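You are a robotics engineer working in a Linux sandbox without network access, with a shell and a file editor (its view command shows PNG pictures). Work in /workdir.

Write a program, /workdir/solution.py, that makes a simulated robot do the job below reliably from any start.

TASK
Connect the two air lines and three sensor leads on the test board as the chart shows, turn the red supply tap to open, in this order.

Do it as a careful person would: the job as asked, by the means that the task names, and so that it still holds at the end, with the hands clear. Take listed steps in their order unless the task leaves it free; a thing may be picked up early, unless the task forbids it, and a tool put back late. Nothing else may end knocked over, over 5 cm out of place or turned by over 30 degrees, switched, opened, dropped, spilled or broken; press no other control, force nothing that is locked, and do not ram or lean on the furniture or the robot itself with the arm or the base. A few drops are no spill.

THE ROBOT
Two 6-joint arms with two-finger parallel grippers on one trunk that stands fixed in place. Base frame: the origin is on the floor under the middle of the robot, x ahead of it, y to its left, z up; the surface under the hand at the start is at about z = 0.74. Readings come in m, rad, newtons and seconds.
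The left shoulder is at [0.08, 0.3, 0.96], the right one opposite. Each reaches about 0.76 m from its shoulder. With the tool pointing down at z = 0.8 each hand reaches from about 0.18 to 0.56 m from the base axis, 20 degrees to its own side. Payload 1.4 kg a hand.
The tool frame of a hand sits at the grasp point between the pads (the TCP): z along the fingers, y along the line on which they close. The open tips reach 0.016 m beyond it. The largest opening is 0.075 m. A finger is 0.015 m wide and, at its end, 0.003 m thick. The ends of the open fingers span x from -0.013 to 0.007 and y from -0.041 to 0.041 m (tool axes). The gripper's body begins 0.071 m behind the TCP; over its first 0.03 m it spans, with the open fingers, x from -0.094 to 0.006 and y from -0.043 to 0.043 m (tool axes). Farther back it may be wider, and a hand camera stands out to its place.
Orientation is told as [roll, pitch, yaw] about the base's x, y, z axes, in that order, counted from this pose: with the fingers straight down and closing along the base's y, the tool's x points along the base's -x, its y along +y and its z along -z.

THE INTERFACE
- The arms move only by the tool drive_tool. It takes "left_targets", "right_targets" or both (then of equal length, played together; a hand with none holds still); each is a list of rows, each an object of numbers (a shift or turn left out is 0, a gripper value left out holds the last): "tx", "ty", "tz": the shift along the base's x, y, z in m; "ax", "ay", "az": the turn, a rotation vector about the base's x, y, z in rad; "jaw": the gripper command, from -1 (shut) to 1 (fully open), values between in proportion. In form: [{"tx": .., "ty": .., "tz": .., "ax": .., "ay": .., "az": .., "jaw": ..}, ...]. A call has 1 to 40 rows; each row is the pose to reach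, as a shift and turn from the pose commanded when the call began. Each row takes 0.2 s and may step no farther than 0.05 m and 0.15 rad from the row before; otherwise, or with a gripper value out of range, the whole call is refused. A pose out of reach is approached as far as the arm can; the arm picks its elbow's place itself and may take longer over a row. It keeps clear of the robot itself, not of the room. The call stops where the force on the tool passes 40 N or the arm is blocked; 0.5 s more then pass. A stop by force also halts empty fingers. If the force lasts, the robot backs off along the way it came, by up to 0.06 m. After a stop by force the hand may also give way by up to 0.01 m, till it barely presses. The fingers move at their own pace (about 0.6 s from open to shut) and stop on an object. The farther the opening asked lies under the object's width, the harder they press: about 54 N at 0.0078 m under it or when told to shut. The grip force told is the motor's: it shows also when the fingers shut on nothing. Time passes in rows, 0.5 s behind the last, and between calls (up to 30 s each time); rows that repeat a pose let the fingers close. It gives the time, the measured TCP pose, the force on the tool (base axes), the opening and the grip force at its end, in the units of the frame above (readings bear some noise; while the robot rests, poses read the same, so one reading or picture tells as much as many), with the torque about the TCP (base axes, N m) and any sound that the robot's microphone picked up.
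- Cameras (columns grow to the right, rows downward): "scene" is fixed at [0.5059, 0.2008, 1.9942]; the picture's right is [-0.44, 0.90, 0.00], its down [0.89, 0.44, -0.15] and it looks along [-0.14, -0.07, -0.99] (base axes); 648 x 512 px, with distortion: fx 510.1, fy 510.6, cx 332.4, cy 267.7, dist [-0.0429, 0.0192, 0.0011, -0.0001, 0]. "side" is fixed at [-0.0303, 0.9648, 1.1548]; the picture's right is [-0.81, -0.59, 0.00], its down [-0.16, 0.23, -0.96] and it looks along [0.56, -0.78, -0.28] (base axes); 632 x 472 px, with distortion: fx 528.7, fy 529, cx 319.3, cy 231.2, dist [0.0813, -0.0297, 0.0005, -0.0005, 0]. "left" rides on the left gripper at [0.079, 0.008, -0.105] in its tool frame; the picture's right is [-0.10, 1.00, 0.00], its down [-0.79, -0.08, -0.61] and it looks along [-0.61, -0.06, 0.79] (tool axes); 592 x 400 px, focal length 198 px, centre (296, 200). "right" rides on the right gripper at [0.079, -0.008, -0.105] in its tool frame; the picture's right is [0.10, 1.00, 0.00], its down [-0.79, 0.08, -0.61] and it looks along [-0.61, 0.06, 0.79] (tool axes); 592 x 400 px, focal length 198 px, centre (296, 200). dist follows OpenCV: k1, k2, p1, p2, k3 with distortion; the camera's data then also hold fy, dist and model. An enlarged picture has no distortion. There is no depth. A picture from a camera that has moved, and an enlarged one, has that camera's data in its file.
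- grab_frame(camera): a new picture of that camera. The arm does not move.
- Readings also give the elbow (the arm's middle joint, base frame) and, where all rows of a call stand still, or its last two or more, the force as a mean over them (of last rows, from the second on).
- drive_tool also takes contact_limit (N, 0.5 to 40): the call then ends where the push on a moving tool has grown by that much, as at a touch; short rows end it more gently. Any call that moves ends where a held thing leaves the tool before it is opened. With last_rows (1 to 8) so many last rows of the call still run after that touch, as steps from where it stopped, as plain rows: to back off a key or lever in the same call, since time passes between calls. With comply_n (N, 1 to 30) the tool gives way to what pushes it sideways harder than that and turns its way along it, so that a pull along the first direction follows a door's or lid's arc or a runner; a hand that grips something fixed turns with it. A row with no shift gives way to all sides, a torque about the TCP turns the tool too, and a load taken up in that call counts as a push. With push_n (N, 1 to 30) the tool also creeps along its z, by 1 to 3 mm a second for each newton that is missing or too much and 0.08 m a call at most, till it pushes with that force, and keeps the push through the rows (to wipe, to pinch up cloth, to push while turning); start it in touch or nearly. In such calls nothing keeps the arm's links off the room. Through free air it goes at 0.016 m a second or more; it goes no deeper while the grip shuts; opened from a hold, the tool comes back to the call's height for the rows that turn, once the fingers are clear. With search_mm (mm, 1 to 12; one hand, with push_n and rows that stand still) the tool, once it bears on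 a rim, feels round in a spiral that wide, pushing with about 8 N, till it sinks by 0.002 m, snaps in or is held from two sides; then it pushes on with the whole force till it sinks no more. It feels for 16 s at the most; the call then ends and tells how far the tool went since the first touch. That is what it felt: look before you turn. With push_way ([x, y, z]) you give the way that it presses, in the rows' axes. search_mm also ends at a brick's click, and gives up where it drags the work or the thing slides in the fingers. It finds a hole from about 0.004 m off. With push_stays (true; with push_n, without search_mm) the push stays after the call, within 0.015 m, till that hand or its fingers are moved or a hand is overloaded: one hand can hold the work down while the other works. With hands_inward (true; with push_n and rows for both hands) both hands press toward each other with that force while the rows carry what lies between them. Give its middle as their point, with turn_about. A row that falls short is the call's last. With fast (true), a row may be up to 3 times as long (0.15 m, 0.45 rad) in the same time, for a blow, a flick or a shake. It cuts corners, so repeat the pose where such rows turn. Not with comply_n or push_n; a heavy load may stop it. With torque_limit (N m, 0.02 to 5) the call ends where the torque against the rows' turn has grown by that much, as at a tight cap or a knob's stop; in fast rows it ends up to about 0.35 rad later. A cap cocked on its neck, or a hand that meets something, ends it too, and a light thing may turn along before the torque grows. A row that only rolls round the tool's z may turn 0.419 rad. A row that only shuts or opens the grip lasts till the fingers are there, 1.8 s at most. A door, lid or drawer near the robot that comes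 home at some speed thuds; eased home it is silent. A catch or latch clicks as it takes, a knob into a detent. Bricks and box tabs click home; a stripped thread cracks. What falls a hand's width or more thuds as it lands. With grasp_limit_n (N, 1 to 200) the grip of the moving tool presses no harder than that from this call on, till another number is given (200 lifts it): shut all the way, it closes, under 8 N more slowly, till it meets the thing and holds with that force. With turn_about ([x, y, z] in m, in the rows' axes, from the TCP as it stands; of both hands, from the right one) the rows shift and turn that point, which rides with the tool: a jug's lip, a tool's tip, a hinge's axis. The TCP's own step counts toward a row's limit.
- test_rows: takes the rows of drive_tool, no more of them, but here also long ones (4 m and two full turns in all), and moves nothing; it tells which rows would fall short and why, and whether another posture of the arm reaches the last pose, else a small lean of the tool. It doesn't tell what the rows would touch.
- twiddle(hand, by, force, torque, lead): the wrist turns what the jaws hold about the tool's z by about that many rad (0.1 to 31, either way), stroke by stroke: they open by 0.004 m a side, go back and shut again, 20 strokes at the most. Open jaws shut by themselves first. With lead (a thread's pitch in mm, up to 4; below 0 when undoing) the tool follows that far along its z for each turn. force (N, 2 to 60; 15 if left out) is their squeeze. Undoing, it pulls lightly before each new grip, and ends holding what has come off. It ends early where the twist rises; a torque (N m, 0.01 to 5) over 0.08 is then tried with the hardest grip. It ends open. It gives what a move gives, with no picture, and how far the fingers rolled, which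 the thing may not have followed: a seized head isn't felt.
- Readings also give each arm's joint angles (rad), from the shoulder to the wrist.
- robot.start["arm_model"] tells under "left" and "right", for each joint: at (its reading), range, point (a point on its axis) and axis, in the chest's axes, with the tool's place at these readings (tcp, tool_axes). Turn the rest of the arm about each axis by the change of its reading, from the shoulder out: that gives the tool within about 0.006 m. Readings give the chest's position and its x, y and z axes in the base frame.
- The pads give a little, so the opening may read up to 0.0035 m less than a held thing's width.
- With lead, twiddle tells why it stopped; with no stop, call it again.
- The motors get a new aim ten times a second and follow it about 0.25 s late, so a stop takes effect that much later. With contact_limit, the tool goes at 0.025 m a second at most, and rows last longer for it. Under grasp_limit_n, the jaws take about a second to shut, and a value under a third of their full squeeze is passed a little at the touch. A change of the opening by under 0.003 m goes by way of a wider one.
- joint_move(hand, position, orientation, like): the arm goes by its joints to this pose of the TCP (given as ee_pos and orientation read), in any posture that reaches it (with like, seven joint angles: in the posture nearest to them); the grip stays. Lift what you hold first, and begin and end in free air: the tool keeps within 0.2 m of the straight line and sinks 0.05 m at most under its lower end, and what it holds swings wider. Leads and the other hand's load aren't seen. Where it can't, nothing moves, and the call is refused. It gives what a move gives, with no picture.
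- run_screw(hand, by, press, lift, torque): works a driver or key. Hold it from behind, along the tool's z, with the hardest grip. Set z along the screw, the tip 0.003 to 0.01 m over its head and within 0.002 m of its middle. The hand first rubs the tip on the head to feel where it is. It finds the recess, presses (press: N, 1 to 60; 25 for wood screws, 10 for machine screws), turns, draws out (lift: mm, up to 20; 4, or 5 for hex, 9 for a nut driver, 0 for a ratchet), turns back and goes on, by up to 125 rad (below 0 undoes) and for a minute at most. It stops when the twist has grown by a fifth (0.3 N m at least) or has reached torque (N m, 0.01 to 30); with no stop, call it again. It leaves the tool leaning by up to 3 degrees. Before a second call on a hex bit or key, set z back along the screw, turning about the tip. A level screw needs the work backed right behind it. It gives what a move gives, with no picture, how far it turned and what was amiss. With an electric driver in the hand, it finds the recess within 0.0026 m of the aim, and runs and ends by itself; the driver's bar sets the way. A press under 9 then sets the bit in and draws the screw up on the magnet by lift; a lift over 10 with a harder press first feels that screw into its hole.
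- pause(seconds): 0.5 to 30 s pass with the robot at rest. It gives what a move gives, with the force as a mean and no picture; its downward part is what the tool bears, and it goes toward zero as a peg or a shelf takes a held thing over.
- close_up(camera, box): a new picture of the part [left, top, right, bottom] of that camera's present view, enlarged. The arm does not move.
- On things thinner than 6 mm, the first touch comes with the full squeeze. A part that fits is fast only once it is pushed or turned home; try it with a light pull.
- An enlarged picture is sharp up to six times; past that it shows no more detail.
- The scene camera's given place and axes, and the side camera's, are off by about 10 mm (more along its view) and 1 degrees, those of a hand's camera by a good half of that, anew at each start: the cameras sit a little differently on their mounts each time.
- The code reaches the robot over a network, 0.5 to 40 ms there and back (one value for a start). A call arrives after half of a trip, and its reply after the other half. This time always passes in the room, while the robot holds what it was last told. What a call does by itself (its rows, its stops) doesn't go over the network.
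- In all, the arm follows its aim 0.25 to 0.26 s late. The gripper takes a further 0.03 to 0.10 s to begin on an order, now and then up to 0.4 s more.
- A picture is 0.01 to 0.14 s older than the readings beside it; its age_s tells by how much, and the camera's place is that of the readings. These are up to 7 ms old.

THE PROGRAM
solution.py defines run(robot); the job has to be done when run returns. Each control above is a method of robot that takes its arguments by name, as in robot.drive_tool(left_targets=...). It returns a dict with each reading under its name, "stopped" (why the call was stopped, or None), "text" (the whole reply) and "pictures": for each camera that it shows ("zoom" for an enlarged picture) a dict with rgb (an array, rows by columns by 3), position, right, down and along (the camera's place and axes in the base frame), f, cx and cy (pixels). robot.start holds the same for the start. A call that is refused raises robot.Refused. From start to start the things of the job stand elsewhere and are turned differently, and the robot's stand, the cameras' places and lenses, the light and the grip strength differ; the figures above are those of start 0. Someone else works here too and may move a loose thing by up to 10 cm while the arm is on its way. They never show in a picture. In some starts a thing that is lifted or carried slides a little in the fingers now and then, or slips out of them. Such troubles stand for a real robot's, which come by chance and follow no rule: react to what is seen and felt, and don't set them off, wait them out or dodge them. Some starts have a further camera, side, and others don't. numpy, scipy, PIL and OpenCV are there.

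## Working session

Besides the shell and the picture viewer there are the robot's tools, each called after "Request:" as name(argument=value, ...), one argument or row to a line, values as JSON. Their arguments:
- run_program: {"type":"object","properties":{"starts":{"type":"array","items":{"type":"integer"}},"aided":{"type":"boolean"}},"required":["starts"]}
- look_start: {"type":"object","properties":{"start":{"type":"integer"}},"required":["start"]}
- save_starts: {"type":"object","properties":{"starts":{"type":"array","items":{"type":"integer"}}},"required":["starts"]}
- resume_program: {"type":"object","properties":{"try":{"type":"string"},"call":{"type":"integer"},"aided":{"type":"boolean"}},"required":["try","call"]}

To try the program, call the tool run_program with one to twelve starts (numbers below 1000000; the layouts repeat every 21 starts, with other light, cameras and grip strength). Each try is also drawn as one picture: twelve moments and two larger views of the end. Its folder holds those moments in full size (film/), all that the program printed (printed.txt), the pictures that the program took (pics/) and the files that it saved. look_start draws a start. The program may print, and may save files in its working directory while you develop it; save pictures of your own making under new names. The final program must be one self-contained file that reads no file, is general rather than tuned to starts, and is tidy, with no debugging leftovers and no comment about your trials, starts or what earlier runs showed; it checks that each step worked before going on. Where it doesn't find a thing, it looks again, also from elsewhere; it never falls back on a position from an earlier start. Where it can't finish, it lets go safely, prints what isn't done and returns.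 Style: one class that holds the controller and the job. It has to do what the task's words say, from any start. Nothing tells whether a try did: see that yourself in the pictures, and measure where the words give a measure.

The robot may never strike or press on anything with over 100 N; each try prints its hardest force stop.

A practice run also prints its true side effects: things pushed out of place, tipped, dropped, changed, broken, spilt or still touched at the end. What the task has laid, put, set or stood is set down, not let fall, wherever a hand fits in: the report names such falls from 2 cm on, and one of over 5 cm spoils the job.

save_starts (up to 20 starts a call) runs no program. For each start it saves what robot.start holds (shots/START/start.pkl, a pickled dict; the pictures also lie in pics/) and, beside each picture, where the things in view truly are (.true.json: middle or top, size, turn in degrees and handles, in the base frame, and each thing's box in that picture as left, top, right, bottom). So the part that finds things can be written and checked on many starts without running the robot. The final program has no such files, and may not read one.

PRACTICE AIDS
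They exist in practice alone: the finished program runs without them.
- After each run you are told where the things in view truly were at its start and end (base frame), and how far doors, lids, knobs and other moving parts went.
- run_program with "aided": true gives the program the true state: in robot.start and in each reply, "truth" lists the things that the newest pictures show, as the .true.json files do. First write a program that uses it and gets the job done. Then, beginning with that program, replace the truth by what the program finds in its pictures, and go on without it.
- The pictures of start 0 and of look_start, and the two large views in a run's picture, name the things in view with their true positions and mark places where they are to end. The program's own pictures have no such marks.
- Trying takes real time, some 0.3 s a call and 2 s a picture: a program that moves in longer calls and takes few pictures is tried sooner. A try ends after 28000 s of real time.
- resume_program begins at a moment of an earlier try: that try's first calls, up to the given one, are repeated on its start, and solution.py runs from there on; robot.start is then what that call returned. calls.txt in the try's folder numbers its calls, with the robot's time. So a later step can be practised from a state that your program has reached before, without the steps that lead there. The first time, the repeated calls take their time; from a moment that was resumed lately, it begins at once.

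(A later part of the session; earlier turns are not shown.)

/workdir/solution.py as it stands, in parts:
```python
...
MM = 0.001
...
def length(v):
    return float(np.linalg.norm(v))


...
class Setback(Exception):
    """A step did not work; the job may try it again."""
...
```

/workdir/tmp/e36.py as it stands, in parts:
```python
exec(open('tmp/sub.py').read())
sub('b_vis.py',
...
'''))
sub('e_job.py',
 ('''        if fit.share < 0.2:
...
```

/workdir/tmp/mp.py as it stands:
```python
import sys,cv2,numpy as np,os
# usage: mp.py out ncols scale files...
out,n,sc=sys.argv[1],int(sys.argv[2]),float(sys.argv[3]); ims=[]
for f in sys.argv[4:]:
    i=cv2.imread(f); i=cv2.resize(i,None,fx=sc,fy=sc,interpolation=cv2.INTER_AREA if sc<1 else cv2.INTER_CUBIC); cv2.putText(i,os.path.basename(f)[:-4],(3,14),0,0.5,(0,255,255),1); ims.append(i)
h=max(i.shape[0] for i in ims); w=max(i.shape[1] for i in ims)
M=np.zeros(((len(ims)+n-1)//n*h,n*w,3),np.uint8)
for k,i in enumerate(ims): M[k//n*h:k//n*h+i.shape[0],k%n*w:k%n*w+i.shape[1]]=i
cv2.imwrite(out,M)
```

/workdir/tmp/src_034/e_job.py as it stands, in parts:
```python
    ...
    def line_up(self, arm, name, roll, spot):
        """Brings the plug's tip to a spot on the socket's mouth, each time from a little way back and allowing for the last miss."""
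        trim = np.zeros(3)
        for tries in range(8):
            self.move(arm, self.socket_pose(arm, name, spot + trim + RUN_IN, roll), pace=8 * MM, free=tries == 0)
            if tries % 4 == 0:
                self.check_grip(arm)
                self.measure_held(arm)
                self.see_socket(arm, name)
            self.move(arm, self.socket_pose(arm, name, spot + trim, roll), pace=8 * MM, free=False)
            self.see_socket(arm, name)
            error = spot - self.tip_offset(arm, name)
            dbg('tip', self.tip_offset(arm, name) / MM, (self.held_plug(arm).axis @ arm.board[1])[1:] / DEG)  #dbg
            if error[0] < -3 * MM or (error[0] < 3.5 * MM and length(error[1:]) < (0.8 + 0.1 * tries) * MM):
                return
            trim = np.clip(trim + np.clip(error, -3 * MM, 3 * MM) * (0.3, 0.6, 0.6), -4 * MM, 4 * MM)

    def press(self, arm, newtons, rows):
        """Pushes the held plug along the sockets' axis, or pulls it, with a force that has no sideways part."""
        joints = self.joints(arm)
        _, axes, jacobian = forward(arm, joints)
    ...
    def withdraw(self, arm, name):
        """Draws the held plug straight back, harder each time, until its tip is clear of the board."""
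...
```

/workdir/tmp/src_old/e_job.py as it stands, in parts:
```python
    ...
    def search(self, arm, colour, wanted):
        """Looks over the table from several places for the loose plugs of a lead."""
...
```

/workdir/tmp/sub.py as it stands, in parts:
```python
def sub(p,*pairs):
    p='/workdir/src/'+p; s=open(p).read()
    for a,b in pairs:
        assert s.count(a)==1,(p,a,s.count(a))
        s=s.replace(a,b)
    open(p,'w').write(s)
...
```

View /workdir/tmp/a.png

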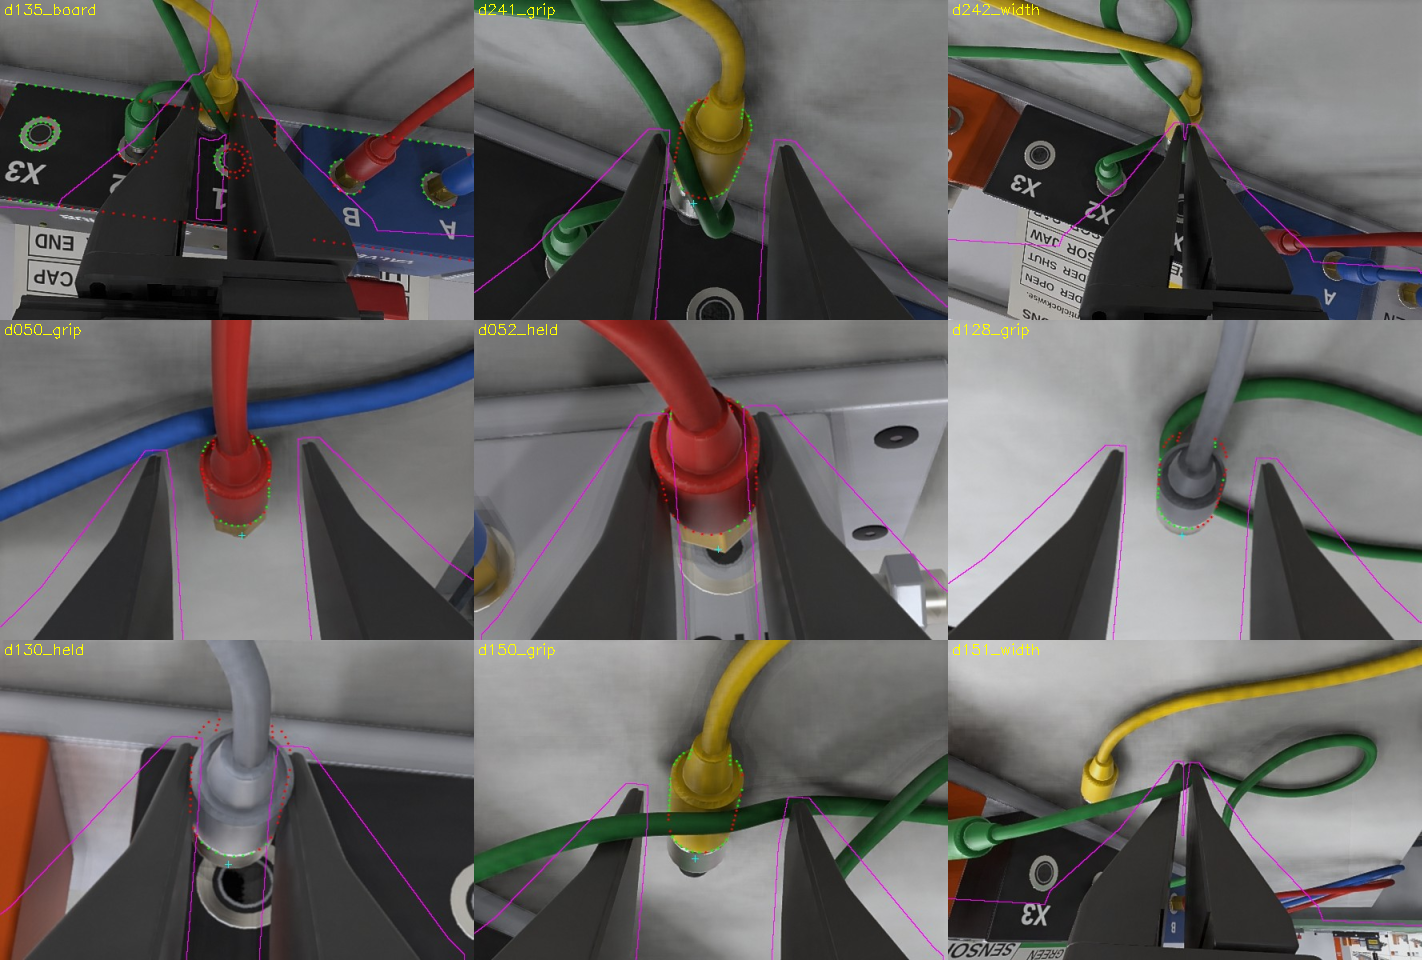

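```bash
cd /workdir && python3 - <<'EOF'
import glob,re,numpy as np
for f in sorted(glob.glob('runs/03[234]_*/log.txt')):
    n=0
    for l in open(f):
        w=l.lstrip('~').split()
        if len(w)>2 and w[2]=='tip':
            e=np.array(re.search(r'\[(.*?)\]',l).group(1).split(),float); n+=1
            d=np.hypot(e[1],e[2]+1.1)
            if n>2 and d>5 and 'start125' not in f: print(f[5:-8],w[0],n,e)
        elif len(w)>2 and w[2] in('pressed','snap','====='): n=0
EOF
```

```text
032_start18 c356 6 [-3.4 -0.4 -7. ]
032_start18 c493 3 [-2.4  0.6  6.4]
032_start18 c504 6 [-1.8 -2.5 -5.6]
032_start18 c507 7 [-2.9 -4.7 -7.9]
032_start18 c510 8 [ 0.3 -4.5 -8.9]
032_start18 c686 5 [-1.9 -1.4  3.7]
032_start18 c819 3 [-0.3 -3.5  2.7]
032_start18 c910 3 [-1.9 -5.8 -1.9]
032_start18 c913 4 [-1.9 -5.4 -2.6]
032_start18 c945 3 [-0.7 -4.8 -4.9]
032_start18 c1438 3 [-0.5 -5.8 -1.9]
032_start18 c1441 4 [-0.3 -4.9 -4.1]
032_start18 c1889 8 [-0.2 -1.9 -6.1]
032_start35 c350 4 [-3.5 -2.7 -6.7]
032_start35 c364 8 [ 0.9 -3.1 -6.9]
032_start35 c440 3 [ 0.5 -2.1  6.7]
032_start35 c443 4 [ 0.4 -2.1  6.6]
032_start35 c448 5 [ 0.6 -1.8  6.5]
032_start35 c451 6 [ 0.5 -1.8  6.6]
032_start35 c454 7 [ 0.6 -1.7  6.4]
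032_start35 c457 8 [ 0.6 -1.8  6.3]
032_start35 c478 3 [-0.2 -2.2  7.2]
032_start35 c481 4 [-0.1 -2.3  7.1]
032_start35 c486 5 [-0.2 -2.1  7.2]
032_start35 c489 6 [-0.3 -2.   7.2]
032_start35 c492 7 [-0.2 -2.   7.1]
032_start35 c495 8 [-0.3 -2.   7.1]
032_start35 c514 3 [-0.6 -2.   7.3]
032_start35 c517 4 [-0.5 -1.9  7.2]
032_start35 c522 5 [-0.7 -1.8  7.4]
032_start35 c525 6 [-0.6 -1.8  7.3]
032_start35 c528 7 [-0.7 -1.8  7.2]
032_start35 c531 8 [-0.7 -1.8  7.2]
032_start35 c549 3 [-0.8 -1.8  7.1]
032_start35 c552 4 [-0.8 -1.8  7. ]
032_start35 c557 5 [-1.  -1.7  7.2]
032_start35 c560 6 [-0.9 -1.6  7.2]
032_start35 c563 7 [-1.  -1.6  7.2]
032_start35 c566 8 [-0.8 -1.6  7.2]
033_start43 c336 4 [-0.2 -1.6 -6.1]
033_start51 c281 5 [-2.6  3.8  3.3]
033_start51 c290 8 [-0.  -3.4 -5. ]
033_start51 c311 4 [-0.3  1.5  6.5]
033_start60 c283 4 [-0.3  5.1  4.4]
034_start116 c269 5 [ -2.2  -2.7 -10.7]
```

```bash
cd /workdir && cat > tmp/e37.py <<'EOF'
exec(open('tmp/sub.py').read())
sub('e_job.py',
 ('''            trim = np.clip(trim + np.clip(error, -3 * MM, 3 * MM) * (0.3, 0.6, 0.6), -4 * MM, 4 * MM)
''','''            trim = np.clip(trim + np.clip(error, -3 * MM, 3 * MM) * (0.3, 0.6, 0.6), -4 * MM, 4 * MM)
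        if length(error[1:]) > 6 * MM:
            self.withdraw(arm, name)
            raise Setback(f"the {arm.held.colour} plug cannot be lined up with {name}")
'''))
EOF
python3 tmp/e37.py; ./build.sh final; cp -r src tmp/src_035; python3 -m pyflakes solution.py 2>&1 | head; awk 'length > 140 {print FNR": "length}' solution.py; grep -n "dbg\|truth\|open(" solution.py
```

```text
1676 solution.py
python3.13: No module named pyflakes
```

Request:
run_program(
  starts=[1000,2011,3022,4033,5044,6055,7066,8081,9092,10107,11118,12131],
)

```text
start 1000: the program ran to its end; ended at 792 s after 480 calls; force stops 0; side effects: none; picture: runs/035_start1000/film.png
truly, at the start (base frame, m): blue air line middle [0.527, 0.521, 0.744]; blue air plug middle [0.643, 0.566, 0.747], turned -81.0 degrees; blue air plug middle [0.651, 0.516, 0.747], turned -81.0 degrees; red air line middle [0.332, 0.611, 0.744]; red air plug middle [0.452, 0.64, 0.747], turned -88.0 degrees; red air plug middle [0.453, 0.59, 0.747], turned -88.0 degrees; yellow sensor lead middle [0.329, -0.076, 0.743]; yellow sensor plug middle [0.446, -0.109, 0.747], turned -118.0 degrees; yellow sensor plug middle [0.423, -0.153, 0.747], turned -118.0 degrees; green sensor lead middle [0.555, -0.329, 0.743]; green sensor plug middle [0.675, -0.314, 0.747], turned -94.0 degrees; green sensor plug middle [0.671, -0.363, 0.747], turned -94.0 degrees; grey sensor lead middle [0.362, -0.383, 0.743]; grey sensor plug middle [0.483, -0.388, 0.747], turned -105.0 degrees; grey sensor plug middle [0.47, -0.436, 0.747], turned -105.0 degrees; red supply tap middle [0.544, 0.265, 0.834], turned to 0.0 degrees (shut 0.0, open 90.0)
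truly, at the end (base frame, m): blue air line middle [0.367, 0.321, 0.765]; blue air plug middle [0.486, 0.349, 0.782], turned -90.0 degrees; blue air plug middle [0.486, 0.291, 0.782], turned -90.0 degrees; red air line middle [0.371, 0.32, 0.762]; red air plug middle [0.486, 0.401, 0.782], turned -90.0 degrees; red air plug middle [0.486, 0.239, 0.782], turned -90.0 degrees; yellow sensor lead middle [0.402, 0.066, 0.763]; yellow sensor plug middle [0.483, -0.046, 0.782], turned -91.0 degrees; yellow sensor plug middle [0.483, 0.176, 0.782], turned -90.0 degrees; green sensor lead middle [0.38, 0.068, 0.763]; green sensor plug middle [0.483, 0.01, 0.782], turned -91.0 degrees; green sensor plug middle [0.483, 0.125, 0.782], turned -90.0 degrees; grey sensor lead middle [0.392, -0.012, 0.761]; grey sensor plug middle [0.483, -0.102, 0.781], turned -91.0 degrees; grey sensor plug middle [0.483, 0.074, 0.781], turned -89.0 degrees; red supply tap middle [0.544, 0.265, 0.834], turned to 90.0 degrees (shut 0.0, open 90.0)
truly, parts that move: red supply tap turns from 0 (shut) to 90 (open) degrees: 0 at the start, 0 to 90 on the way, 90 at the end
Done: all leads are connected and the tap is open.

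start 2011: the program ran to its end; ended at 950 s after 575 calls; force stops 0; side effects: none; picture: runs/035_start2011/film.png
truly, at the start (base frame, m): blue air line middle [0.374, 0.587, 0.744]; blue air plug middle [0.487, 0.538, 0.747], turned -125.0 degrees; blue air plug middle [0.459, 0.497, 0.747], turned -125.0 degrees; red air line middle [0.507, 0.503, 0.748]; red air plug middle [0.619, 0.55, 0.747], turned -77.0 degrees; red air plug middle [0.63, 0.501, 0.747], turned -77.0 degrees; yellow sensor lead middle [0.474, -0.256, 0.743]; yellow sensor plug middle [0.579, -0.21, 0.747], turned -67.0 degrees; yellow sensor plug middle [0.599, -0.255, 0.747], turned -67.0 degrees; green sensor lead middle [0.4, -0.318, 0.743]; green sensor plug middle [0.519, -0.294, 0.747], turned -91.0 degrees; green sensor plug middle [0.518, -0.344, 0.747], turned -91.0 degrees; grey sensor lead middle [0.437, -0.43, 0.743]; grey sensor plug middle [0.551, -0.387, 0.747], turned -82.0 degrees; grey sensor plug middle [0.558, -0.437, 0.747], turned -82.0 degrees; red supply tap middle [0.494, 0.265, 0.834], turned to 0.0 degrees (shut 0.0, open 90.0)
truly, at the end (base frame, m): blue air line middle [0.316, 0.319, 0.765]; blue air plug middle [0.436, 0.349, 0.782], turned -90.0 degrees; blue air plug middle [0.436, 0.291, 0.782], turned -90.0 degrees; red air line middle [0.321, 0.321, 0.763]; red air plug middle [0.436, 0.401, 0.782], turned -89.0 degrees; red air plug middle [0.436, 0.239, 0.782], turned -90.0 degrees; yellow sensor lead middle [0.357, 0.065, 0.765]; yellow sensor plug middle [0.433, -0.046, 0.782], turned -90.0 degrees; yellow sensor plug middle [0.433, 0.176, 0.782], turned -89.0 degrees; green sensor lead middle [0.329, 0.065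, 0.763]; green sensor plug middle [0.433, 0.01, 0.782], turned -90.0 degrees; green sensor plug middle [0.433, 0.125, 0.782], turned -90.0 degrees; grey sensor lead middle [0.341, -0.012, 0.766]; grey sensor plug middle [0.433, -0.102, 0.782], turned -90.0 degrees; grey sensor plug middle [0.434, 0.074, 0.782], turned -90.0 degrees; red supply tap middle [0.494, 0.265, 0.834], turned to 90.0 degrees (shut 0.0, open 90.0)
truly, parts that move: red supply tap turns from 0 (shut) to 90 (open) degrees: 0 at the start, 0 to 90 on the way, 90 at the end
Done: all leads are connected and the tap is open.

start 3022: the program ran to its end; ended at 804 s after 472 calls; force stops 0; side effects: none; picture: runs/035_start3022/film.png
truly, at the start (base frame, m): blue air line middle [0.511, 0.508, 0.746]; blue air plug middle [0.609, 0.449, 0.75], turned 69.0 degrees; blue air plug middle [0.585, 0.413, 0.748], turned 33.0 degrees; red air line middle [0.524, 0.49, 0.753]; red air plug middle [0.601, 0.585, 0.748], turned -48.0 degrees; red air plug middle [0.626, 0.555, 0.748], turned -47.0 degrees; yellow sensor lead middle [0.537, -0.227, 0.78]; yellow sensor plug middle [0.641, -0.205, 0.747], turned -92.0 degrees; yellow sensor plug middle [0.639, -0.255, 0.747], turned -93.0 degrees; green sensor lead middle [0.278, -0.338, 0.743]; green sensor plug middle [0.398, -0.319, 0.747], turned -93.0 degrees; green sensor plug middle [0.396, -0.369, 0.747], turned -93.0 degrees; grey sensor lead middle [0.507, -0.568, 0.743]; grey sensor plug middle [0.614, -0.511, 0.747], turned -74.0 degrees; grey sensor plug middle [0.628, -0.56, 0.747], turned -74.0 degrees; red supply tap middle [0.494, 0.165, 0.834], turned to 0.0 degrees (shut 0.0, open 90.0)
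truly, at the end (base frame, m): blue air line middle [0.317, 0.219, 0.764]; blue air plug middle [0.436, 0.249, 0.782], turned -90.0 degrees; blue air plug middle [0.436, 0.191, 0.782], turned -90.0 degrees; red air line middle [0.321, 0.221, 0.762]; red air plug middle [0.436, 0.301, 0.782], turned -90.0 degrees; red air plug middle [0.436, 0.139, 0.782], turned -90.0 degrees; yellow sensor lead middle [0.364, -0.004, 0.78]; yellow sensor plug middle [0.433, -0.145, 0.781], turned -92.0 degrees; yellow sensor plug middle [0.433, 0.076, 0.782], turned -90.0 degrees; green sensor lead middle [0.331, -0.033, 0.759]; green sensor plug middle [0.433, -0.09, 0.781], turned -91.0 degrees; green sensor plug middle [0.433, 0.025, 0.782], turned -90.0 degrees; grey sensor lead middle [0.342, -0.112, 0.764]; grey sensor plug middle [0.433, -0.202, 0.782], turned -90.0 degrees; grey sensor plug middle [0.433, -0.026, 0.782], turned -90.0 degrees; red supply tap middle [0.494, 0.165, 0.834], turned to 90.0 degrees (shut 0.0, open 90.0)
truly, parts that move: red supply tap turns from 0 (shut) to 90 (open) degrees: 0 at the start, 0 to 90 on the way, 90 at the end
Setback: the fingers do not get round the blue plug.
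Done: all leads are connected and the tap is open.

start 4033: the program ran to its end; ended at 835 s after 490 calls; force stops 0; side effects: none; picture: runs/035_start4033/film.png
truly, at the start (base frame, m): blue air line middle [0.431, 0.422, 0.745]; blue air plug middle [0.549, 0.446, 0.747], turned -92.0 degrees; blue air plug middle [0.556, 0.395, 0.747], turned -92.0 degrees; red air line middle [0.38, 0.481, 0.746]; red air plug middle [0.49, 0.544, 0.747], turned -69.0 degrees; red air plug middle [0.493, 0.509, 0.747], turned -63.0 degrees; yellow sensor lead middle [0.342, -0.362, 0.743]; yellow sensor plug middle [0.446, -0.299, 0.747], turned -71.0 degrees; yellow sensor plug middle [0.462, -0.346, 0.747], turned -71.0 degrees; green sensor lead middle [0.501, -0.439, 0.743]; green sensor plug middle [0.594, -0.361, 0.747], turned -62.0 degrees; green sensor plug middle [0.618, -0.405, 0.747], turned -62.0 degrees; grey sensor lead middle [0.294, -0.512, 0.743]; grey sensor plug middle [0.414, -0.491, 0.747], turned -92.0 degrees; grey sensor plug middle [0.412, -0.541, 0.747], turned -92.0 degrees; red supply tap middle [0.494, 0.165, 0.834], turned to 0.0 degrees (shut 0.0, open 90.0)
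truly, at the end (base frame, m): blue air line middle [0.322, 0.219, 0.77]; blue air plug middle [0.436, 0.249, 0.782], turned 90.0 degrees; blue air plug middle [0.436, 0.191, 0.782], turned 90.0 degrees; red air line middle [0.321, 0.219, 0.763]; red air plug middle [0.436, 0.301, 0.782], turned -90.0 degrees; red air plug middle [0.436, 0.139, 0.782], turned -90.0 degrees; yellow sensor lead middle [0.352, -0.033, 0.765]; yellow sensor plug middle [0.433, -0.146, 0.782], turned -91.0 degrees; yellow sensor plug middle [0.433, 0.076, 0.782], turned -90.0 degrees; green sensor lead middle [0.328, -0.039, 0.766]; green sensor plug middle [0.433, -0.09, 0.781], turned -91.0 degrees; green sensor plug middle [0.433, 0.025, 0.782], turned -90.0 degrees; grey sensor lead middle [0.343, -0.112, 0.762]; grey sensor plug middle [0.433, -0.202, 0.782], turned -91.0 degrees; grey sensor plug middle [0.433, -0.026, 0.782], turned -90.0 degrees; red supply tap middle [0.494, 0.165, 0.834], turned to 90.0 degrees (shut 0.0, open 90.0)
truly, parts that move: red supply tap turns from 0 (shut) to 90 (open) degrees: 0 at the start, 0 to 90 on the way, 90 at the end
Setback: the blue plug does not go home in this grip.
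Done: all leads are connected and the tap is open.

start 5044: the program ran to its end; ended at 818 s after 486 calls; force stops 0; side effects: none; picture: runs/035_start5044/film.png
truly, at the start (base frame, m): blue air line middle [0.276, 0.385, 0.744]; blue air plug middle [0.399, 0.404, 0.747], turned -93.0 degrees; blue air plug middle [0.396, 0.355, 0.747], turned -93.0 degrees; red air line middle [0.407, 0.531, 0.744]; red air plug middle [0.522, 0.577, 0.747], turned -80.0 degrees; red air plug middle [0.531, 0.527, 0.747], turned -80.0 degrees; yellow sensor lead middle [0.304, -0.284, 0.743]; yellow sensor plug middle [0.408, -0.221, 0.747], turned -70.0 degrees; yellow sensor plug middle [0.425, -0.268, 0.747], turned -70.0 degrees; green sensor lead middle [0.403, -0.313, 0.744]; green sensor plug middle [0.525, -0.307, 0.747], turned -99.0 degrees; green sensor plug middle [0.516, -0.357, 0.747], turned -100.0 degrees; grey sensor lead middle [0.544, -0.376, 0.743]; grey sensor plug middle [0.65, -0.339, 0.747], turned -130.0 degrees; grey sensor plug middle [0.618, -0.377, 0.747], turned -130.0 degrees; red supply tap middle [0.494, 0.215, 0.834], turned to 0.0 degrees (shut 0.0, open 90.0)
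truly, at the end (base frame, m): blue air line middle [0.316, 0.271, 0.765]; blue air plug middle [0.436, 0.299, 0.782], turned -90.0 degrees; blue air plug middle [0.436, 0.241, 0.782], turned -89.0 degrees; red air line middle [0.321, 0.269, 0.762]; red air plug middle [0.436, 0.351, 0.782], turned -89.0 degrees; red air plug middle [0.436, 0.189, 0.782], turned -90.0 degrees; yellow sensor lead middle [0.347, 0.018, 0.764]; yellow sensor plug middle [0.433, -0.096, 0.782], turned -91.0 degrees; yellow sensor plug middle [0.433, 0.126, 0.782], turned -90.0 degrees; green sensor lead middle [0.339, 0.031, 0.768]; green sensor plug middle [0.433, -0.04, 0.782], turned 89.0 degrees; green sensor plug middle [0.434, 0.075, 0.782], turned 90.0 degrees; grey sensor lead middle [0.348, -0.059, 0.766]; grey sensor plug middle [0.433, -0.152, 0.783], turned -91.0 degrees; grey sensor plug middle [0.433, 0.024, 0.782], turned -90.0 degrees; red supply tap middle [0.494, 0.215, 0.834], turned to 90.0 degrees (shut 0.0, open 90.0)
truly, parts that move: red supply tap turns from 0 (shut) to 90 (open) degrees: 0 at the start, 0 to 90 on the way, 90 at the end
Done: all leads are connected and the tap is open.

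start 6055: the program ran to its end; ended at 767 s after 453 calls; force stops 0; side effects: none; picture: runs/035_start6055/film.png
truly, at the start (base frame, m): blue air line middle [0.507, 0.421, 0.744]; blue air plug middle [0.632, 0.402, 0.747], turned -117.0 degrees; blue air plug middle [0.609, 0.357, 0.747], turned -117.0 degrees; red air line middle [0.42, 0.506, 0.744]; red air plug middle [0.543, 0.512, 0.747], turned -99.0 degrees; red air plug middle [0.535, 0.462, 0.747], turned -99.0 degrees; yellow sensor lead middle [0.458, -0.325, 0.743]; yellow sensor plug middle [0.569, -0.276, 0.747], turned -78.0 degrees; yellow sensor plug middle [0.579, -0.325, 0.747], turned -78.0 degrees; green sensor lead middle [0.413, -0.41, 0.743]; green sensor plug middle [0.526, -0.366, 0.747], turned -80.0 degrees; green sensor plug middle [0.534, -0.415, 0.747], turned -80.0 degrees; grey sensor lead middle [0.519, -0.497, 0.743]; grey sensor plug middle [0.611, -0.418, 0.747], turned -61.0 degrees; grey sensor plug middle [0.635, -0.462, 0.747], turned -61.0 degrees; red supply tap middle [0.494, 0.165, 0.834], turned to 0.0 degrees (shut 0.0, open 90.0)
truly, at the end (base frame, m): blue air line middle [0.318, 0.207, 0.763]; blue air plug middle [0.436, 0.249, 0.782], turned -90.0 degrees; blue air plug middle [0.436, 0.191, 0.782], turned -90.0 degrees; red air line middle [0.321, 0.22, 0.766]; red air plug middle [0.436, 0.301, 0.782], turned -90.0 degrees; red air plug middle [0.436, 0.139, 0.782], turned -90.0 degrees; yellow sensor lead middle [0.352, -0.033, 0.764]; yellow sensor plug middle [0.433, -0.146, 0.782], turned -91.0 degrees; yellow sensor plug middle [0.433, 0.076, 0.782], turned -89.0 degrees; green sensor lead middle [0.33, -0.039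, 0.763]; green sensor plug middle [0.433, -0.09, 0.782], turned -90.0 degrees; green sensor plug middle [0.433, 0.025, 0.782], turned -90.0 degrees; grey sensor lead middle [0.342, -0.112, 0.765]; grey sensor plug middle [0.433, -0.202, 0.782], turned -90.0 degrees; grey sensor plug middle [0.433, -0.026, 0.782], turned -90.0 degrees; red supply tap middle [0.494, 0.165, 0.834], turned to 90.0 degrees (shut 0.0, open 90.0)
truly, parts that move: red supply tap turns from 0 (shut) to 90 (open) degrees: 0 at the start, 0 to 90 on the way, 90 at the end
Setback: the fingers do not hold the red lead.
Done: all leads are connected and the tap is open.

start 7066: the program ran to its end; ended at 768 s after 469 calls; force stops 0; side effects: none; picture: runs/035_start7066/film.png
truly, at the start (base frame, m): blue air line middle [0.479, 0.402, 0.746]; blue air plug middle [0.603, 0.414, 0.748], turned -96.0 degrees; blue air plug middle [0.593, 0.352, 0.747], turned -101.0 degrees; red air line middle [0.525, 0.436, 0.744]; red air plug middle [0.617, 0.518, 0.747], turned -60.0 degrees; red air plug middle [0.642, 0.474, 0.747], turned -60.0 degrees; yellow sensor lead middle [0.291, -0.221, 0.743]; yellow sensor plug middle [0.407, -0.258, 0.747], turned -120.0 degrees; yellow sensor plug middle [0.382, -0.301, 0.747], turned -120.0 degrees; green sensor lead middle [0.422, -0.409, 0.743]; green sensor plug middle [0.533, -0.358, 0.747], turned -77.0 degrees; green sensor plug middle [0.543, -0.407, 0.747], turned -77.0 degrees; grey sensor lead middle [0.352, -0.449, 0.745]; grey sensor plug middle [0.467, -0.413, 0.747], turned -83.0 degrees; grey sensor plug middle [0.472, -0.461, 0.747], turned -84.0 degrees; red supply tap middle [0.494, 0.165,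 0.834], turned to 0.0 degrees (shut 0.0, open 90.0)
truly, at the end (base frame, m): blue air line middle [0.317, 0.219, 0.762]; blue air plug middle [0.436, 0.249, 0.782], turned -90.0 degrees; blue air plug middle [0.436, 0.191, 0.782], turned -90.0 degrees; red air line middle [0.321, 0.219, 0.766]; red air plug middle [0.436, 0.301, 0.782], turned -90.0 degrees; red air plug middle [0.436, 0.139, 0.782], turned -90.0 degrees; yellow sensor lead middle [0.351, -0.033, 0.766]; yellow sensor plug middle [0.433, -0.146, 0.781], turned -91.0 degrees; yellow sensor plug middle [0.433, 0.076, 0.782], turned -90.0 degrees; green sensor lead middle [0.328, -0.039, 0.767]; green sensor plug middle [0.433, -0.09, 0.782], turned -91.0 degrees; green sensor plug middle [0.433, 0.025, 0.783], turned -89.0 degrees; grey sensor lead middle [0.342, -0.111, 0.762]; grey sensor plug middle [0.433, -0.202, 0.781], turned -91.0 degrees; grey sensor plug middle [0.433, -0.026, 0.782], turned -90.0 degrees; red supply tap middle [0.494, 0.165, 0.834], turned to 90.0 degrees (shut 0.0, open 90.0)
truly, parts that move: red supply tap turns from 0 (shut) to 90 (open) degrees: 0 at the start, 0 to 90 on the way, 90 at the end
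Done: all leads are connected and the tap is open.

start 8081: the program ran to its end; ended at 774 s after 452 calls; force stops 0; side effects: none; picture: runs/035_start8081/film.png
truly, at the start (base frame, m): blue air line middle [0.248, 0.302, 0.743]; blue air plug middle [0.37, 0.32, 0.747], turned -93.0 degrees; blue air plug middle [0.368, 0.27, 0.747], turned -93.0 degrees; red air line middle [0.262, 0.532, 0.743]; red air plug middle [0.383, 0.553, 0.747], turned -92.0 degrees; red air plug middle [0.382, 0.504, 0.747], turned -92.0 degrees; yellow sensor lead middle [0.282, -0.314, 0.745]; yellow sensor plug middle [0.376, -0.239, 0.747], turned -62.0 degrees; yellow sensor plug middle [0.397, -0.275, 0.747], turned -65.0 degrees; green sensor lead middle [0.303, -0.369, 0.743]; green sensor plug middle [0.421, -0.401, 0.747], turned -116.0 degrees; green sensor plug middle [0.397, -0.445, 0.747], turned -115.0 degrees; grey sensor lead middle [0.421, -0.508, 0.743]; grey sensor plug middle [0.542, -0.511, 0.747], turned -104.0 degrees; grey sensor plug middle [0.531, -0.56, 0.747], turned -104.0 degrees; red supply tap middle [0.494, 0.165, 0.834], turned to 0.0 degrees (shut 0.0, open 90.0)
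truly, at the end (base frame, m): blue air line middle [0.317, 0.219, 0.765]; blue air plug middle [0.436, 0.249, 0.782], turned -90.0 degrees; blue air plug middle [0.436, 0.191, 0.782], turned -90.0 degrees; red air line middle [0.322, 0.219, 0.761]; red air plug middle [0.436, 0.301, 0.782], turned -89.0 degrees; red air plug middle [0.436, 0.139, 0.782], turned -90.0 degrees; yellow sensor lead middle [0.346, -0.033, 0.77]; yellow sensor plug middle [0.433, -0.146, 0.782], turned -91.0 degrees; yellow sensor plug middle [0.433, 0.076, 0.782], turned -90.0 degrees; green sensor lead middle [0.329, -0.038, 0.762]; green sensor plug middle [0.433, -0.09, 0.782], turned -91.0 degrees; green sensor plug middle [0.433, 0.025, 0.782], turned -90.0 degrees; grey sensor lead middle [0.342, -0.112, 0.765]; grey sensor plug middle [0.433, -0.202, 0.782], turned -90.0 degrees; grey sensor plug middle [0.433, -0.026, 0.782], turned -90.0 degrees; red supply tap middle [0.494, 0.165, 0.834], turned to 90.0 degrees (shut 0.0, open 90.0)
truly, parts that move: red supply tap turns from 0 (shut) to 90 (open) degrees: 0 at the start, 0 to 90 on the way, 90 at the end
Setback: the fingers do not get round the blue plug.
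Done: all leads are connected and the tap is open.

start 9092: the program ran to its end; ended at 1023 s after 598 calls; force stops 0; side effects: none; picture: runs/035_start9092/film.png
truly, at the start (base frame, m): blue air line middle [0.291, 0.394, 0.745]; blue air plug middle [0.407, 0.357, 0.748], turned -119.0 degrees; blue air plug middle [0.391, 0.325, 0.747], turned -114.0 degrees; red air line middle [0.41, 0.422, 0.744]; red air plug middle [0.523, 0.471, 0.747], turned -78.0 degrees; red air plug middle [0.534, 0.422, 0.747], turned -79.0 degrees; yellow sensor lead middle [0.536, -0.257, 0.743]; yellow sensor plug middle [0.638, -0.193, 0.747], turned -102.0 degrees; yellow sensor plug middle [0.627, -0.242, 0.747], turned -102.0 degrees; green sensor lead middle [0.505, -0.431, 0.743]; green sensor plug middle [0.599, -0.354, 0.747], turned -62.0 degrees; green sensor plug middle [0.622, -0.398, 0.747], turned -62.0 degrees; grey sensor lead middle [0.329, -0.517, 0.743]; grey sensor plug middle [0.448, -0.497, 0.747], turned -93.0 degrees; grey sensor plug middle [0.446, -0.547, 0.747], turned -93.0 degrees; red supply tap middle [0.494, 0.165, 0.834], turned to 0.0 degrees (shut 0.0, open 90.0)
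truly, at the end (base frame, m): blue air line middle [0.317, 0.219, 0.762]; blue air plug middle [0.436, 0.249, 0.782], turned -90.0 degrees; blue air plug middle [0.436, 0.191, 0.782], turned -90.0 degrees; red air line middle [0.321, 0.22, 0.766]; red air plug middle [0.436, 0.301, 0.782], turned -90.0 degrees; red air plug middle [0.436, 0.139, 0.782], turned -90.0 degrees; yellow sensor lead middle [0.337, -0.049, 0.762]; yellow sensor plug middle [0.433, 0.076, 0.782], turned -90.0 degrees; yellow sensor plug middle [0.433, -0.145, 0.781], turned -92.0 degrees; green sensor lead middle [0.355, 0.006, 0.775]; green sensor plug middle [0.433, -0.089, 0.782], turned -91.0 degrees; green sensor plug middle [0.432, 0.024, 0.782], turned -87.0 degrees; grey sensor lead middle [0.342, -0.112, 0.763]; grey sensor plug middle [0.433, -0.202, 0.781], turned -91.0 degrees; grey sensor plug middle [0.433, -0.026, 0.782], turned -90.0 degrees; red supply tap middle [0.494, 0.165, 0.834], turned to 90.0 degrees (shut 0.0, open 90.0)
truly, parts that move: red supply tap turns from 0 (shut) to 90 (open) degrees: 0 at the start, 0 to 90 on the way, 90 at the end
Setback: the yellow plug cannot be lined up with X1.
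Done: all leads are connected and the tap is open.

start 10107: the program ran to its end; ended at 789 s after 480 calls; force stops 0; side effects: none; picture: runs/035_start10107/film.png
truly, at the start (base frame, m): blue air line middle [0.512, 0.325, 0.784]; blue air plug middle [0.605, 0.38, 0.748], turned -72.0 degrees; blue air plug middle [0.618, 0.331, 0.747], turned -70.0 degrees; red air line middle [0.425, 0.466, 0.744]; red air plug middle [0.544, 0.501, 0.747], turned -85.0 degrees; red air plug middle [0.548, 0.451, 0.747], turned -85.0 degrees; yellow sensor lead middle [0.487, -0.28, 0.743]; yellow sensor plug middle [0.611, -0.269, 0.747], turned -107.0 degrees; yellow sensor plug middle [0.597, -0.317, 0.747], turned -107.0 degrees; green sensor lead middle [0.374, -0.395, 0.743]; green sensor plug middle [0.491, -0.361, 0.747], turned -85.0 degrees; green sensor plug middle [0.495, -0.411, 0.747], turned -85.0 degrees; grey sensor lead middle [0.274, -0.567, 0.743]; grey sensor plug middle [0.38, -0.507, 0.747], turned -73.0 degrees; grey sensor plug middle [0.394, -0.555, 0.747], turned -73.0 degrees; red supply tap middle [0.494, 0.165, 0.834], turned to 0.0 degrees (shut 0.0, open 90.0)
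truly, at the end (base frame, m): blue air line middle [0.321, 0.215, 0.8]; blue air plug middle [0.436, 0.249, 0.782], turned -90.0 degrees; blue air plug middle [0.436, 0.191, 0.782], turned -90.0 degrees; red air line middle [0.322, 0.22, 0.763]; red air plug middle [0.436, 0.301, 0.782], turned -90.0 degrees; red air plug middle [0.436, 0.139, 0.782], turned -90.0 degrees; yellow sensor lead middle [0.342, -0.036, 0.768]; yellow sensor plug middle [0.433, -0.145, 0.781], turned -92.0 degrees; yellow sensor plug middle [0.433, 0.076, 0.781], turned -90.0 degrees; green sensor lead middle [0.331, -0.023, 0.762]; green sensor plug middle [0.433, -0.09, 0.782], turned -91.0 degrees; green sensor plug middle [0.433, 0.025, 0.782], turned -91.0 degrees; grey sensor lead middle [0.342, -0.111, 0.763]; grey sensor plug middle [0.433, -0.202, 0.781], turned -91.0 degrees; grey sensor plug middle [0.433, -0.026, 0.782], turned -90.0 degrees; red supply tap middle [0.494, 0.165, 0.834], turned to 90.0 degrees (shut 0.0, open 90.0)
truly, parts that move: red supply tap turns from 0 (shut) to 90 (open) degrees: 0 at the start, 0 to 90 on the way, 90 at the end
Done: all leads are connected and the tap is open.

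start 11118: the program ran to its end; ended at 797 s after 466 calls; force stops 0; side effects: none; picture: runs/035_start11118/film.png
truly, at the start (base frame, m): blue air line middle [0.512, 0.491, 0.744]; blue air plug middle [0.626, 0.463, 0.747], turned -105.0 degrees; blue air plug middle [0.613, 0.415, 0.747], turned -105.0 degrees; red air line middle [0.419, 0.665, 0.744]; red air plug middle [0.541, 0.683, 0.747], turned -93.0 degrees; red air plug middle [0.538, 0.633, 0.747], turned -93.0 degrees; yellow sensor lead middle [0.283, -0.281, 0.743]; yellow sensor plug middle [0.378, -0.206, 0.747], turned -64.0 degrees; yellow sensor plug middle [0.4, -0.251, 0.747], turned -64.0 degrees; green sensor lead middle [0.493, -0.259, 0.743]; green sensor plug middle [0.61, -0.259, 0.747], turned -103.0 degrees; green sensor plug middle [0.599, -0.308, 0.747], turned -103.0 degrees; grey sensor lead middle [0.314, -0.365, 0.743]; grey sensor plug middle [0.424, -0.314, 0.747], turned -77.0 degrees; grey sensor plug middle [0.435, -0.363, 0.747], turned -77.0 degrees; red supply tap middle [0.494, 0.265, 0.834], turned to 0.0 degrees (shut 0.0, open 90.0)
truly, at the end (base frame, m): blue air line middle [0.32, 0.34, 0.765]; blue air plug middle [0.436, 0.349, 0.782], turned -90.0 degrees; blue air plug middle [0.436, 0.291, 0.782], turned -90.0 degrees; red air line middle [0.321, 0.32, 0.762]; red air plug middle [0.436, 0.401, 0.782], turned -90.0 degrees; yellow sensor lead middle [0.351, 0.066, 0.763]; yellow sensor plug middle [0.433, -0.046, 0.781], turned -91.0 degrees; yellow sensor plug middle [0.433, 0.175, 0.782], turned -89.0 degrees; green sensor lead middle [0.337, 0.073, 0.766]; green sensor plug middle [0.433, 0.01, 0.782], turned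 -90.0 degrees; green sensor plug middle [0.433, 0.125, 0.782], turned -89.0 degrees; grey sensor lead middle [0.342, -0.012, 0.762]; grey sensor plug middle [0.433, -0.102, 0.782], turned -91.0 degrees; grey sensor plug middle [0.433, 0.074, 0.781], turned -89.0 degrees; red supply tap middle [0.494, 0.265, 0.834], turned to 90.0 degrees (shut 0.0, open 90.0)
truly, parts that move: red supply tap turns from 0 (shut) to 90 (open) degrees: 0 at the start, 0 to 90 on the way, 90 at the end
Done: all leads are connected and the tap is open.

start 12131: the program ran to its end; ended at 1046 s after 622 calls; force stops 0; side effects: none; picture: runs/035_start12131/film.png
truly, at the start (base frame, m): blue air line middle [0.432, 0.545, 0.744]; blue air plug middle [0.556, 0.54, 0.747], turned -104.0 degrees; blue air plug middle [0.544, 0.492, 0.747], turned -104.0 degrees; red air line middle [0.48, 0.729, 0.743]; red air plug middle [0.592, 0.676, 0.747], turned -127.0 degrees; red air plug middle [0.562, 0.636, 0.747], turned -127.0 degrees; yellow sensor lead middle [0.484, -0.108, 0.784]; yellow sensor plug middle [0.579, -0.153, 0.747], turned -124.0 degrees; yellow sensor plug middle [0.551, -0.195, 0.747], turned -124.0 degrees; green sensor lead middle [0.46, -0.324, 0.743]; green sensor plug middle [0.579, -0.3, 0.747], turned -90.0 degrees; green sensor plug middle [0.579, -0.35, 0.747], turned -90.0 degrees; grey sensor lead middle [0.505, -0.501, 0.743]; grey sensor plug middle [0.595, -0.421, 0.747], turned -61.0 degrees; grey sensor plug middle [0.62, -0.464, 0.747], turned -61.0 degrees; red supply tap middle [0.494, 0.265, 0.834], turned to 0.0 degrees (shut 0.0, open 90.0)
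truly, at the end (base frame, m): blue air line middle [0.317, 0.32, 0.763]; blue air plug middle [0.436, 0.349, 0.782], turned -90.0 degrees; red air line middle [0.321, 0.32, 0.766]; red air plug middle [0.436, 0.401, 0.782], turned -90.0 degrees; red air plug middle [0.436, 0.239, 0.782], turned -90.0 degrees; yellow sensor lead middle [0.375, 0.094, 0.782]; yellow sensor plug middle [0.433, 0.176, 0.782], turned -89.0 degrees; yellow sensor plug middle [0.433, -0.045, 0.782], turned -93.0 degrees; green sensor lead middle [0.33, 0.067, 0.761]; green sensor plug middle [0.433, 0.01, 0.782], turned -91.0 degrees; green sensor plug middle [0.433, 0.125, 0.782], turned -90.0 degrees; grey sensor lead middle [0.34, -0.013, 0.764]; grey sensor plug middle [0.433, -0.101, 0.782], turned -91.0 degrees; grey sensor plug middle [0.433, 0.074, 0.781], turned -90.0 degrees; red supply tap middle [0.494, 0.265, 0.834], turned to 90.0 degrees (shut 0.0, open 90.0); connection chart middle [0.712, 0.267, 0.873], turned -97.0 degrees
truly, parts that move: red supply tap turns from 0 (shut) to 90 (open) degrees: 0 at the start, 0 to 90 on the way, 90 at the end
Setback: the fingers do not get round the red plug.
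Setback: the fingers do not get round the red plug.
Done: all leads are connected and the tap is open.
```

```bash
cd /workdir && for s in 11118 12131; do ls runs/035_start$s/film | tail -4 | tr '\n' ' '; ls runs/035_start$s/pics | grep png | tail -12 | tr '\n' ' '; echo; done; tail -5 runs/035_start6055/calls.txt; grep -il "left the tool" runs/035_*/calls.txt
```

```text
08_374s.png 09_523s.png 10_650s.png 11_797s.png 486_zoom.png 489_zoom.png 490_zoom.png 493_zoom.png 494_zoom.png 497_zoom.png 498_zoom.png 501_zoom.png 502_zoom.png 504_zoom.png 511_zoom.png 512_zoom.png 
08_644s.png 09_797s.png 10_937s.png 11_1046s.png 649_zoom.png 652_zoom.png 653_zoom.png 656_zoom.png 657_zoom.png 660_zoom.png 661_zoom.png 664_zoom.png 665_zoom.png 667_zoom.png 675_zoom.png 676_zoom.png 
449 761.2 s drive_tool
450 762.9 s drive_tool
451 762.9 s close_up
452 763.0 s close_up
453 767.2 s drive_tool
```

View /workdir/runs/035_start12131/film.png

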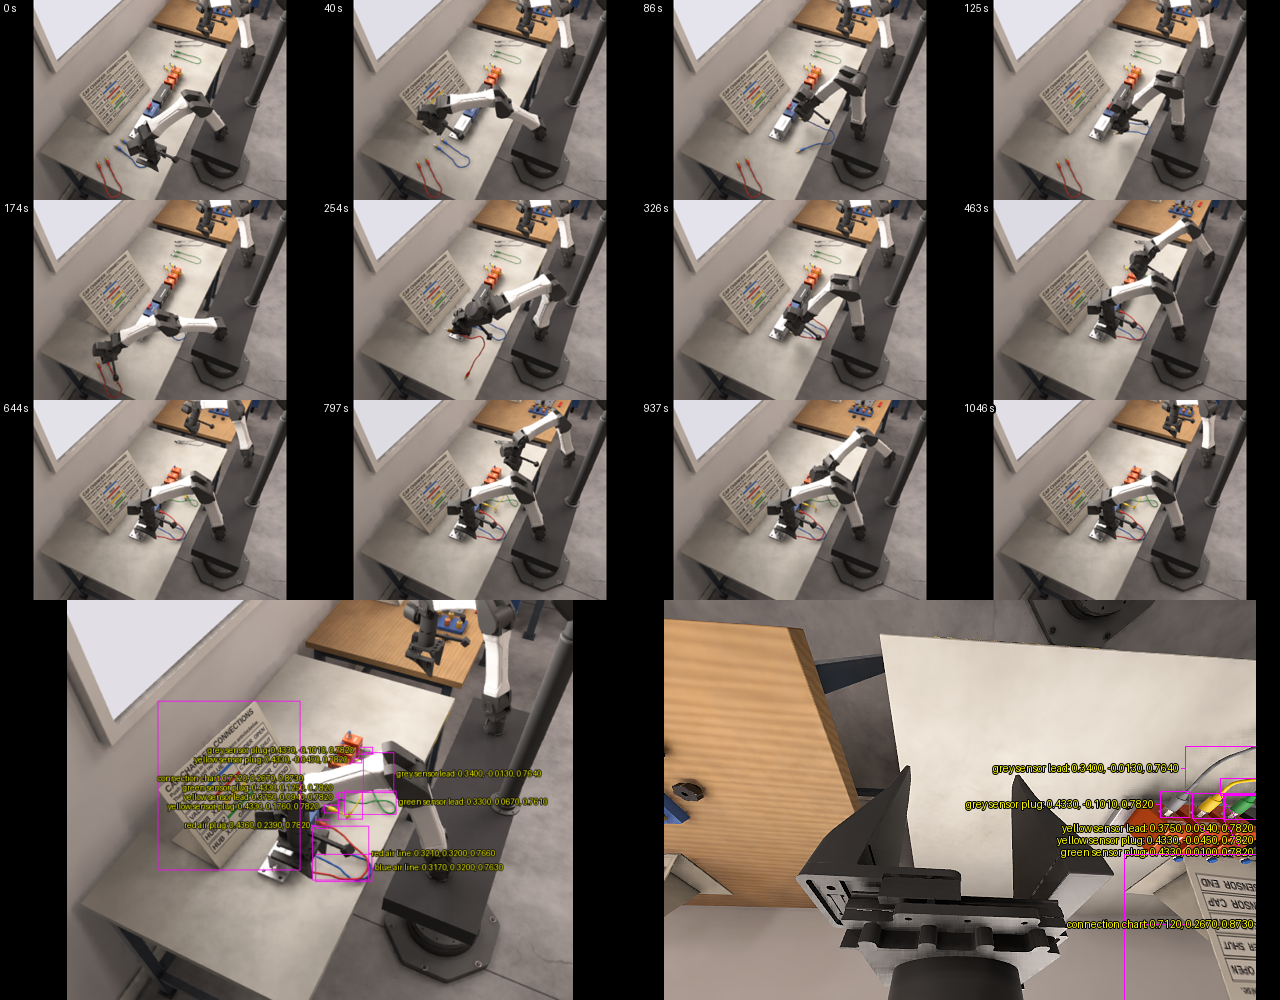

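```bash
cd /workdir && wc -l solution.py && md5sum solution.py tmp/src_035/solution.py 2>/dev/null; ls runs/035_start11118/pics | tail -8; ls runs/035_start12131/pics | tail -8; python3 tmp/mp.py tmp/a.png 2 1.0 runs/035_start11118/pics/511_zoom.png runs/035_start12131/pics/675_zoom.png; echo; cat runs/035_start11118/printed.txt | tail -20; echo; cat runs/035_start12131/printed.txt | tail -20
```

```text
1676 solution.py
7de2c774ea964d8dc612b6369955cf98  solution.py
502_zoom.json
502_zoom.png
504_zoom.json
504_zoom.png
511_zoom.json
511_zoom.png
512_zoom.json
512_zoom.png
665_zoom.json
665_zoom.png
667_zoom.json
667_zoom.png
675_zoom.json
675_zoom.png
676_zoom.json
676_zoom.png

Done: all leads are connected and the tap is open.

Setback: the fingers do not get round the red plug.
Setback: the fingers do not get round the red plug.
Done: all leads are connected and the tap is open.
```

View /workdir/tmp/a.png

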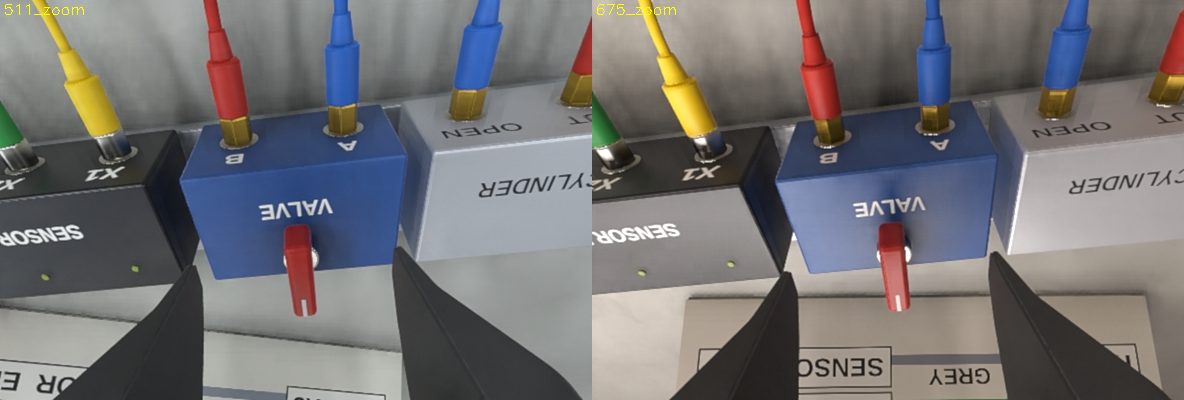

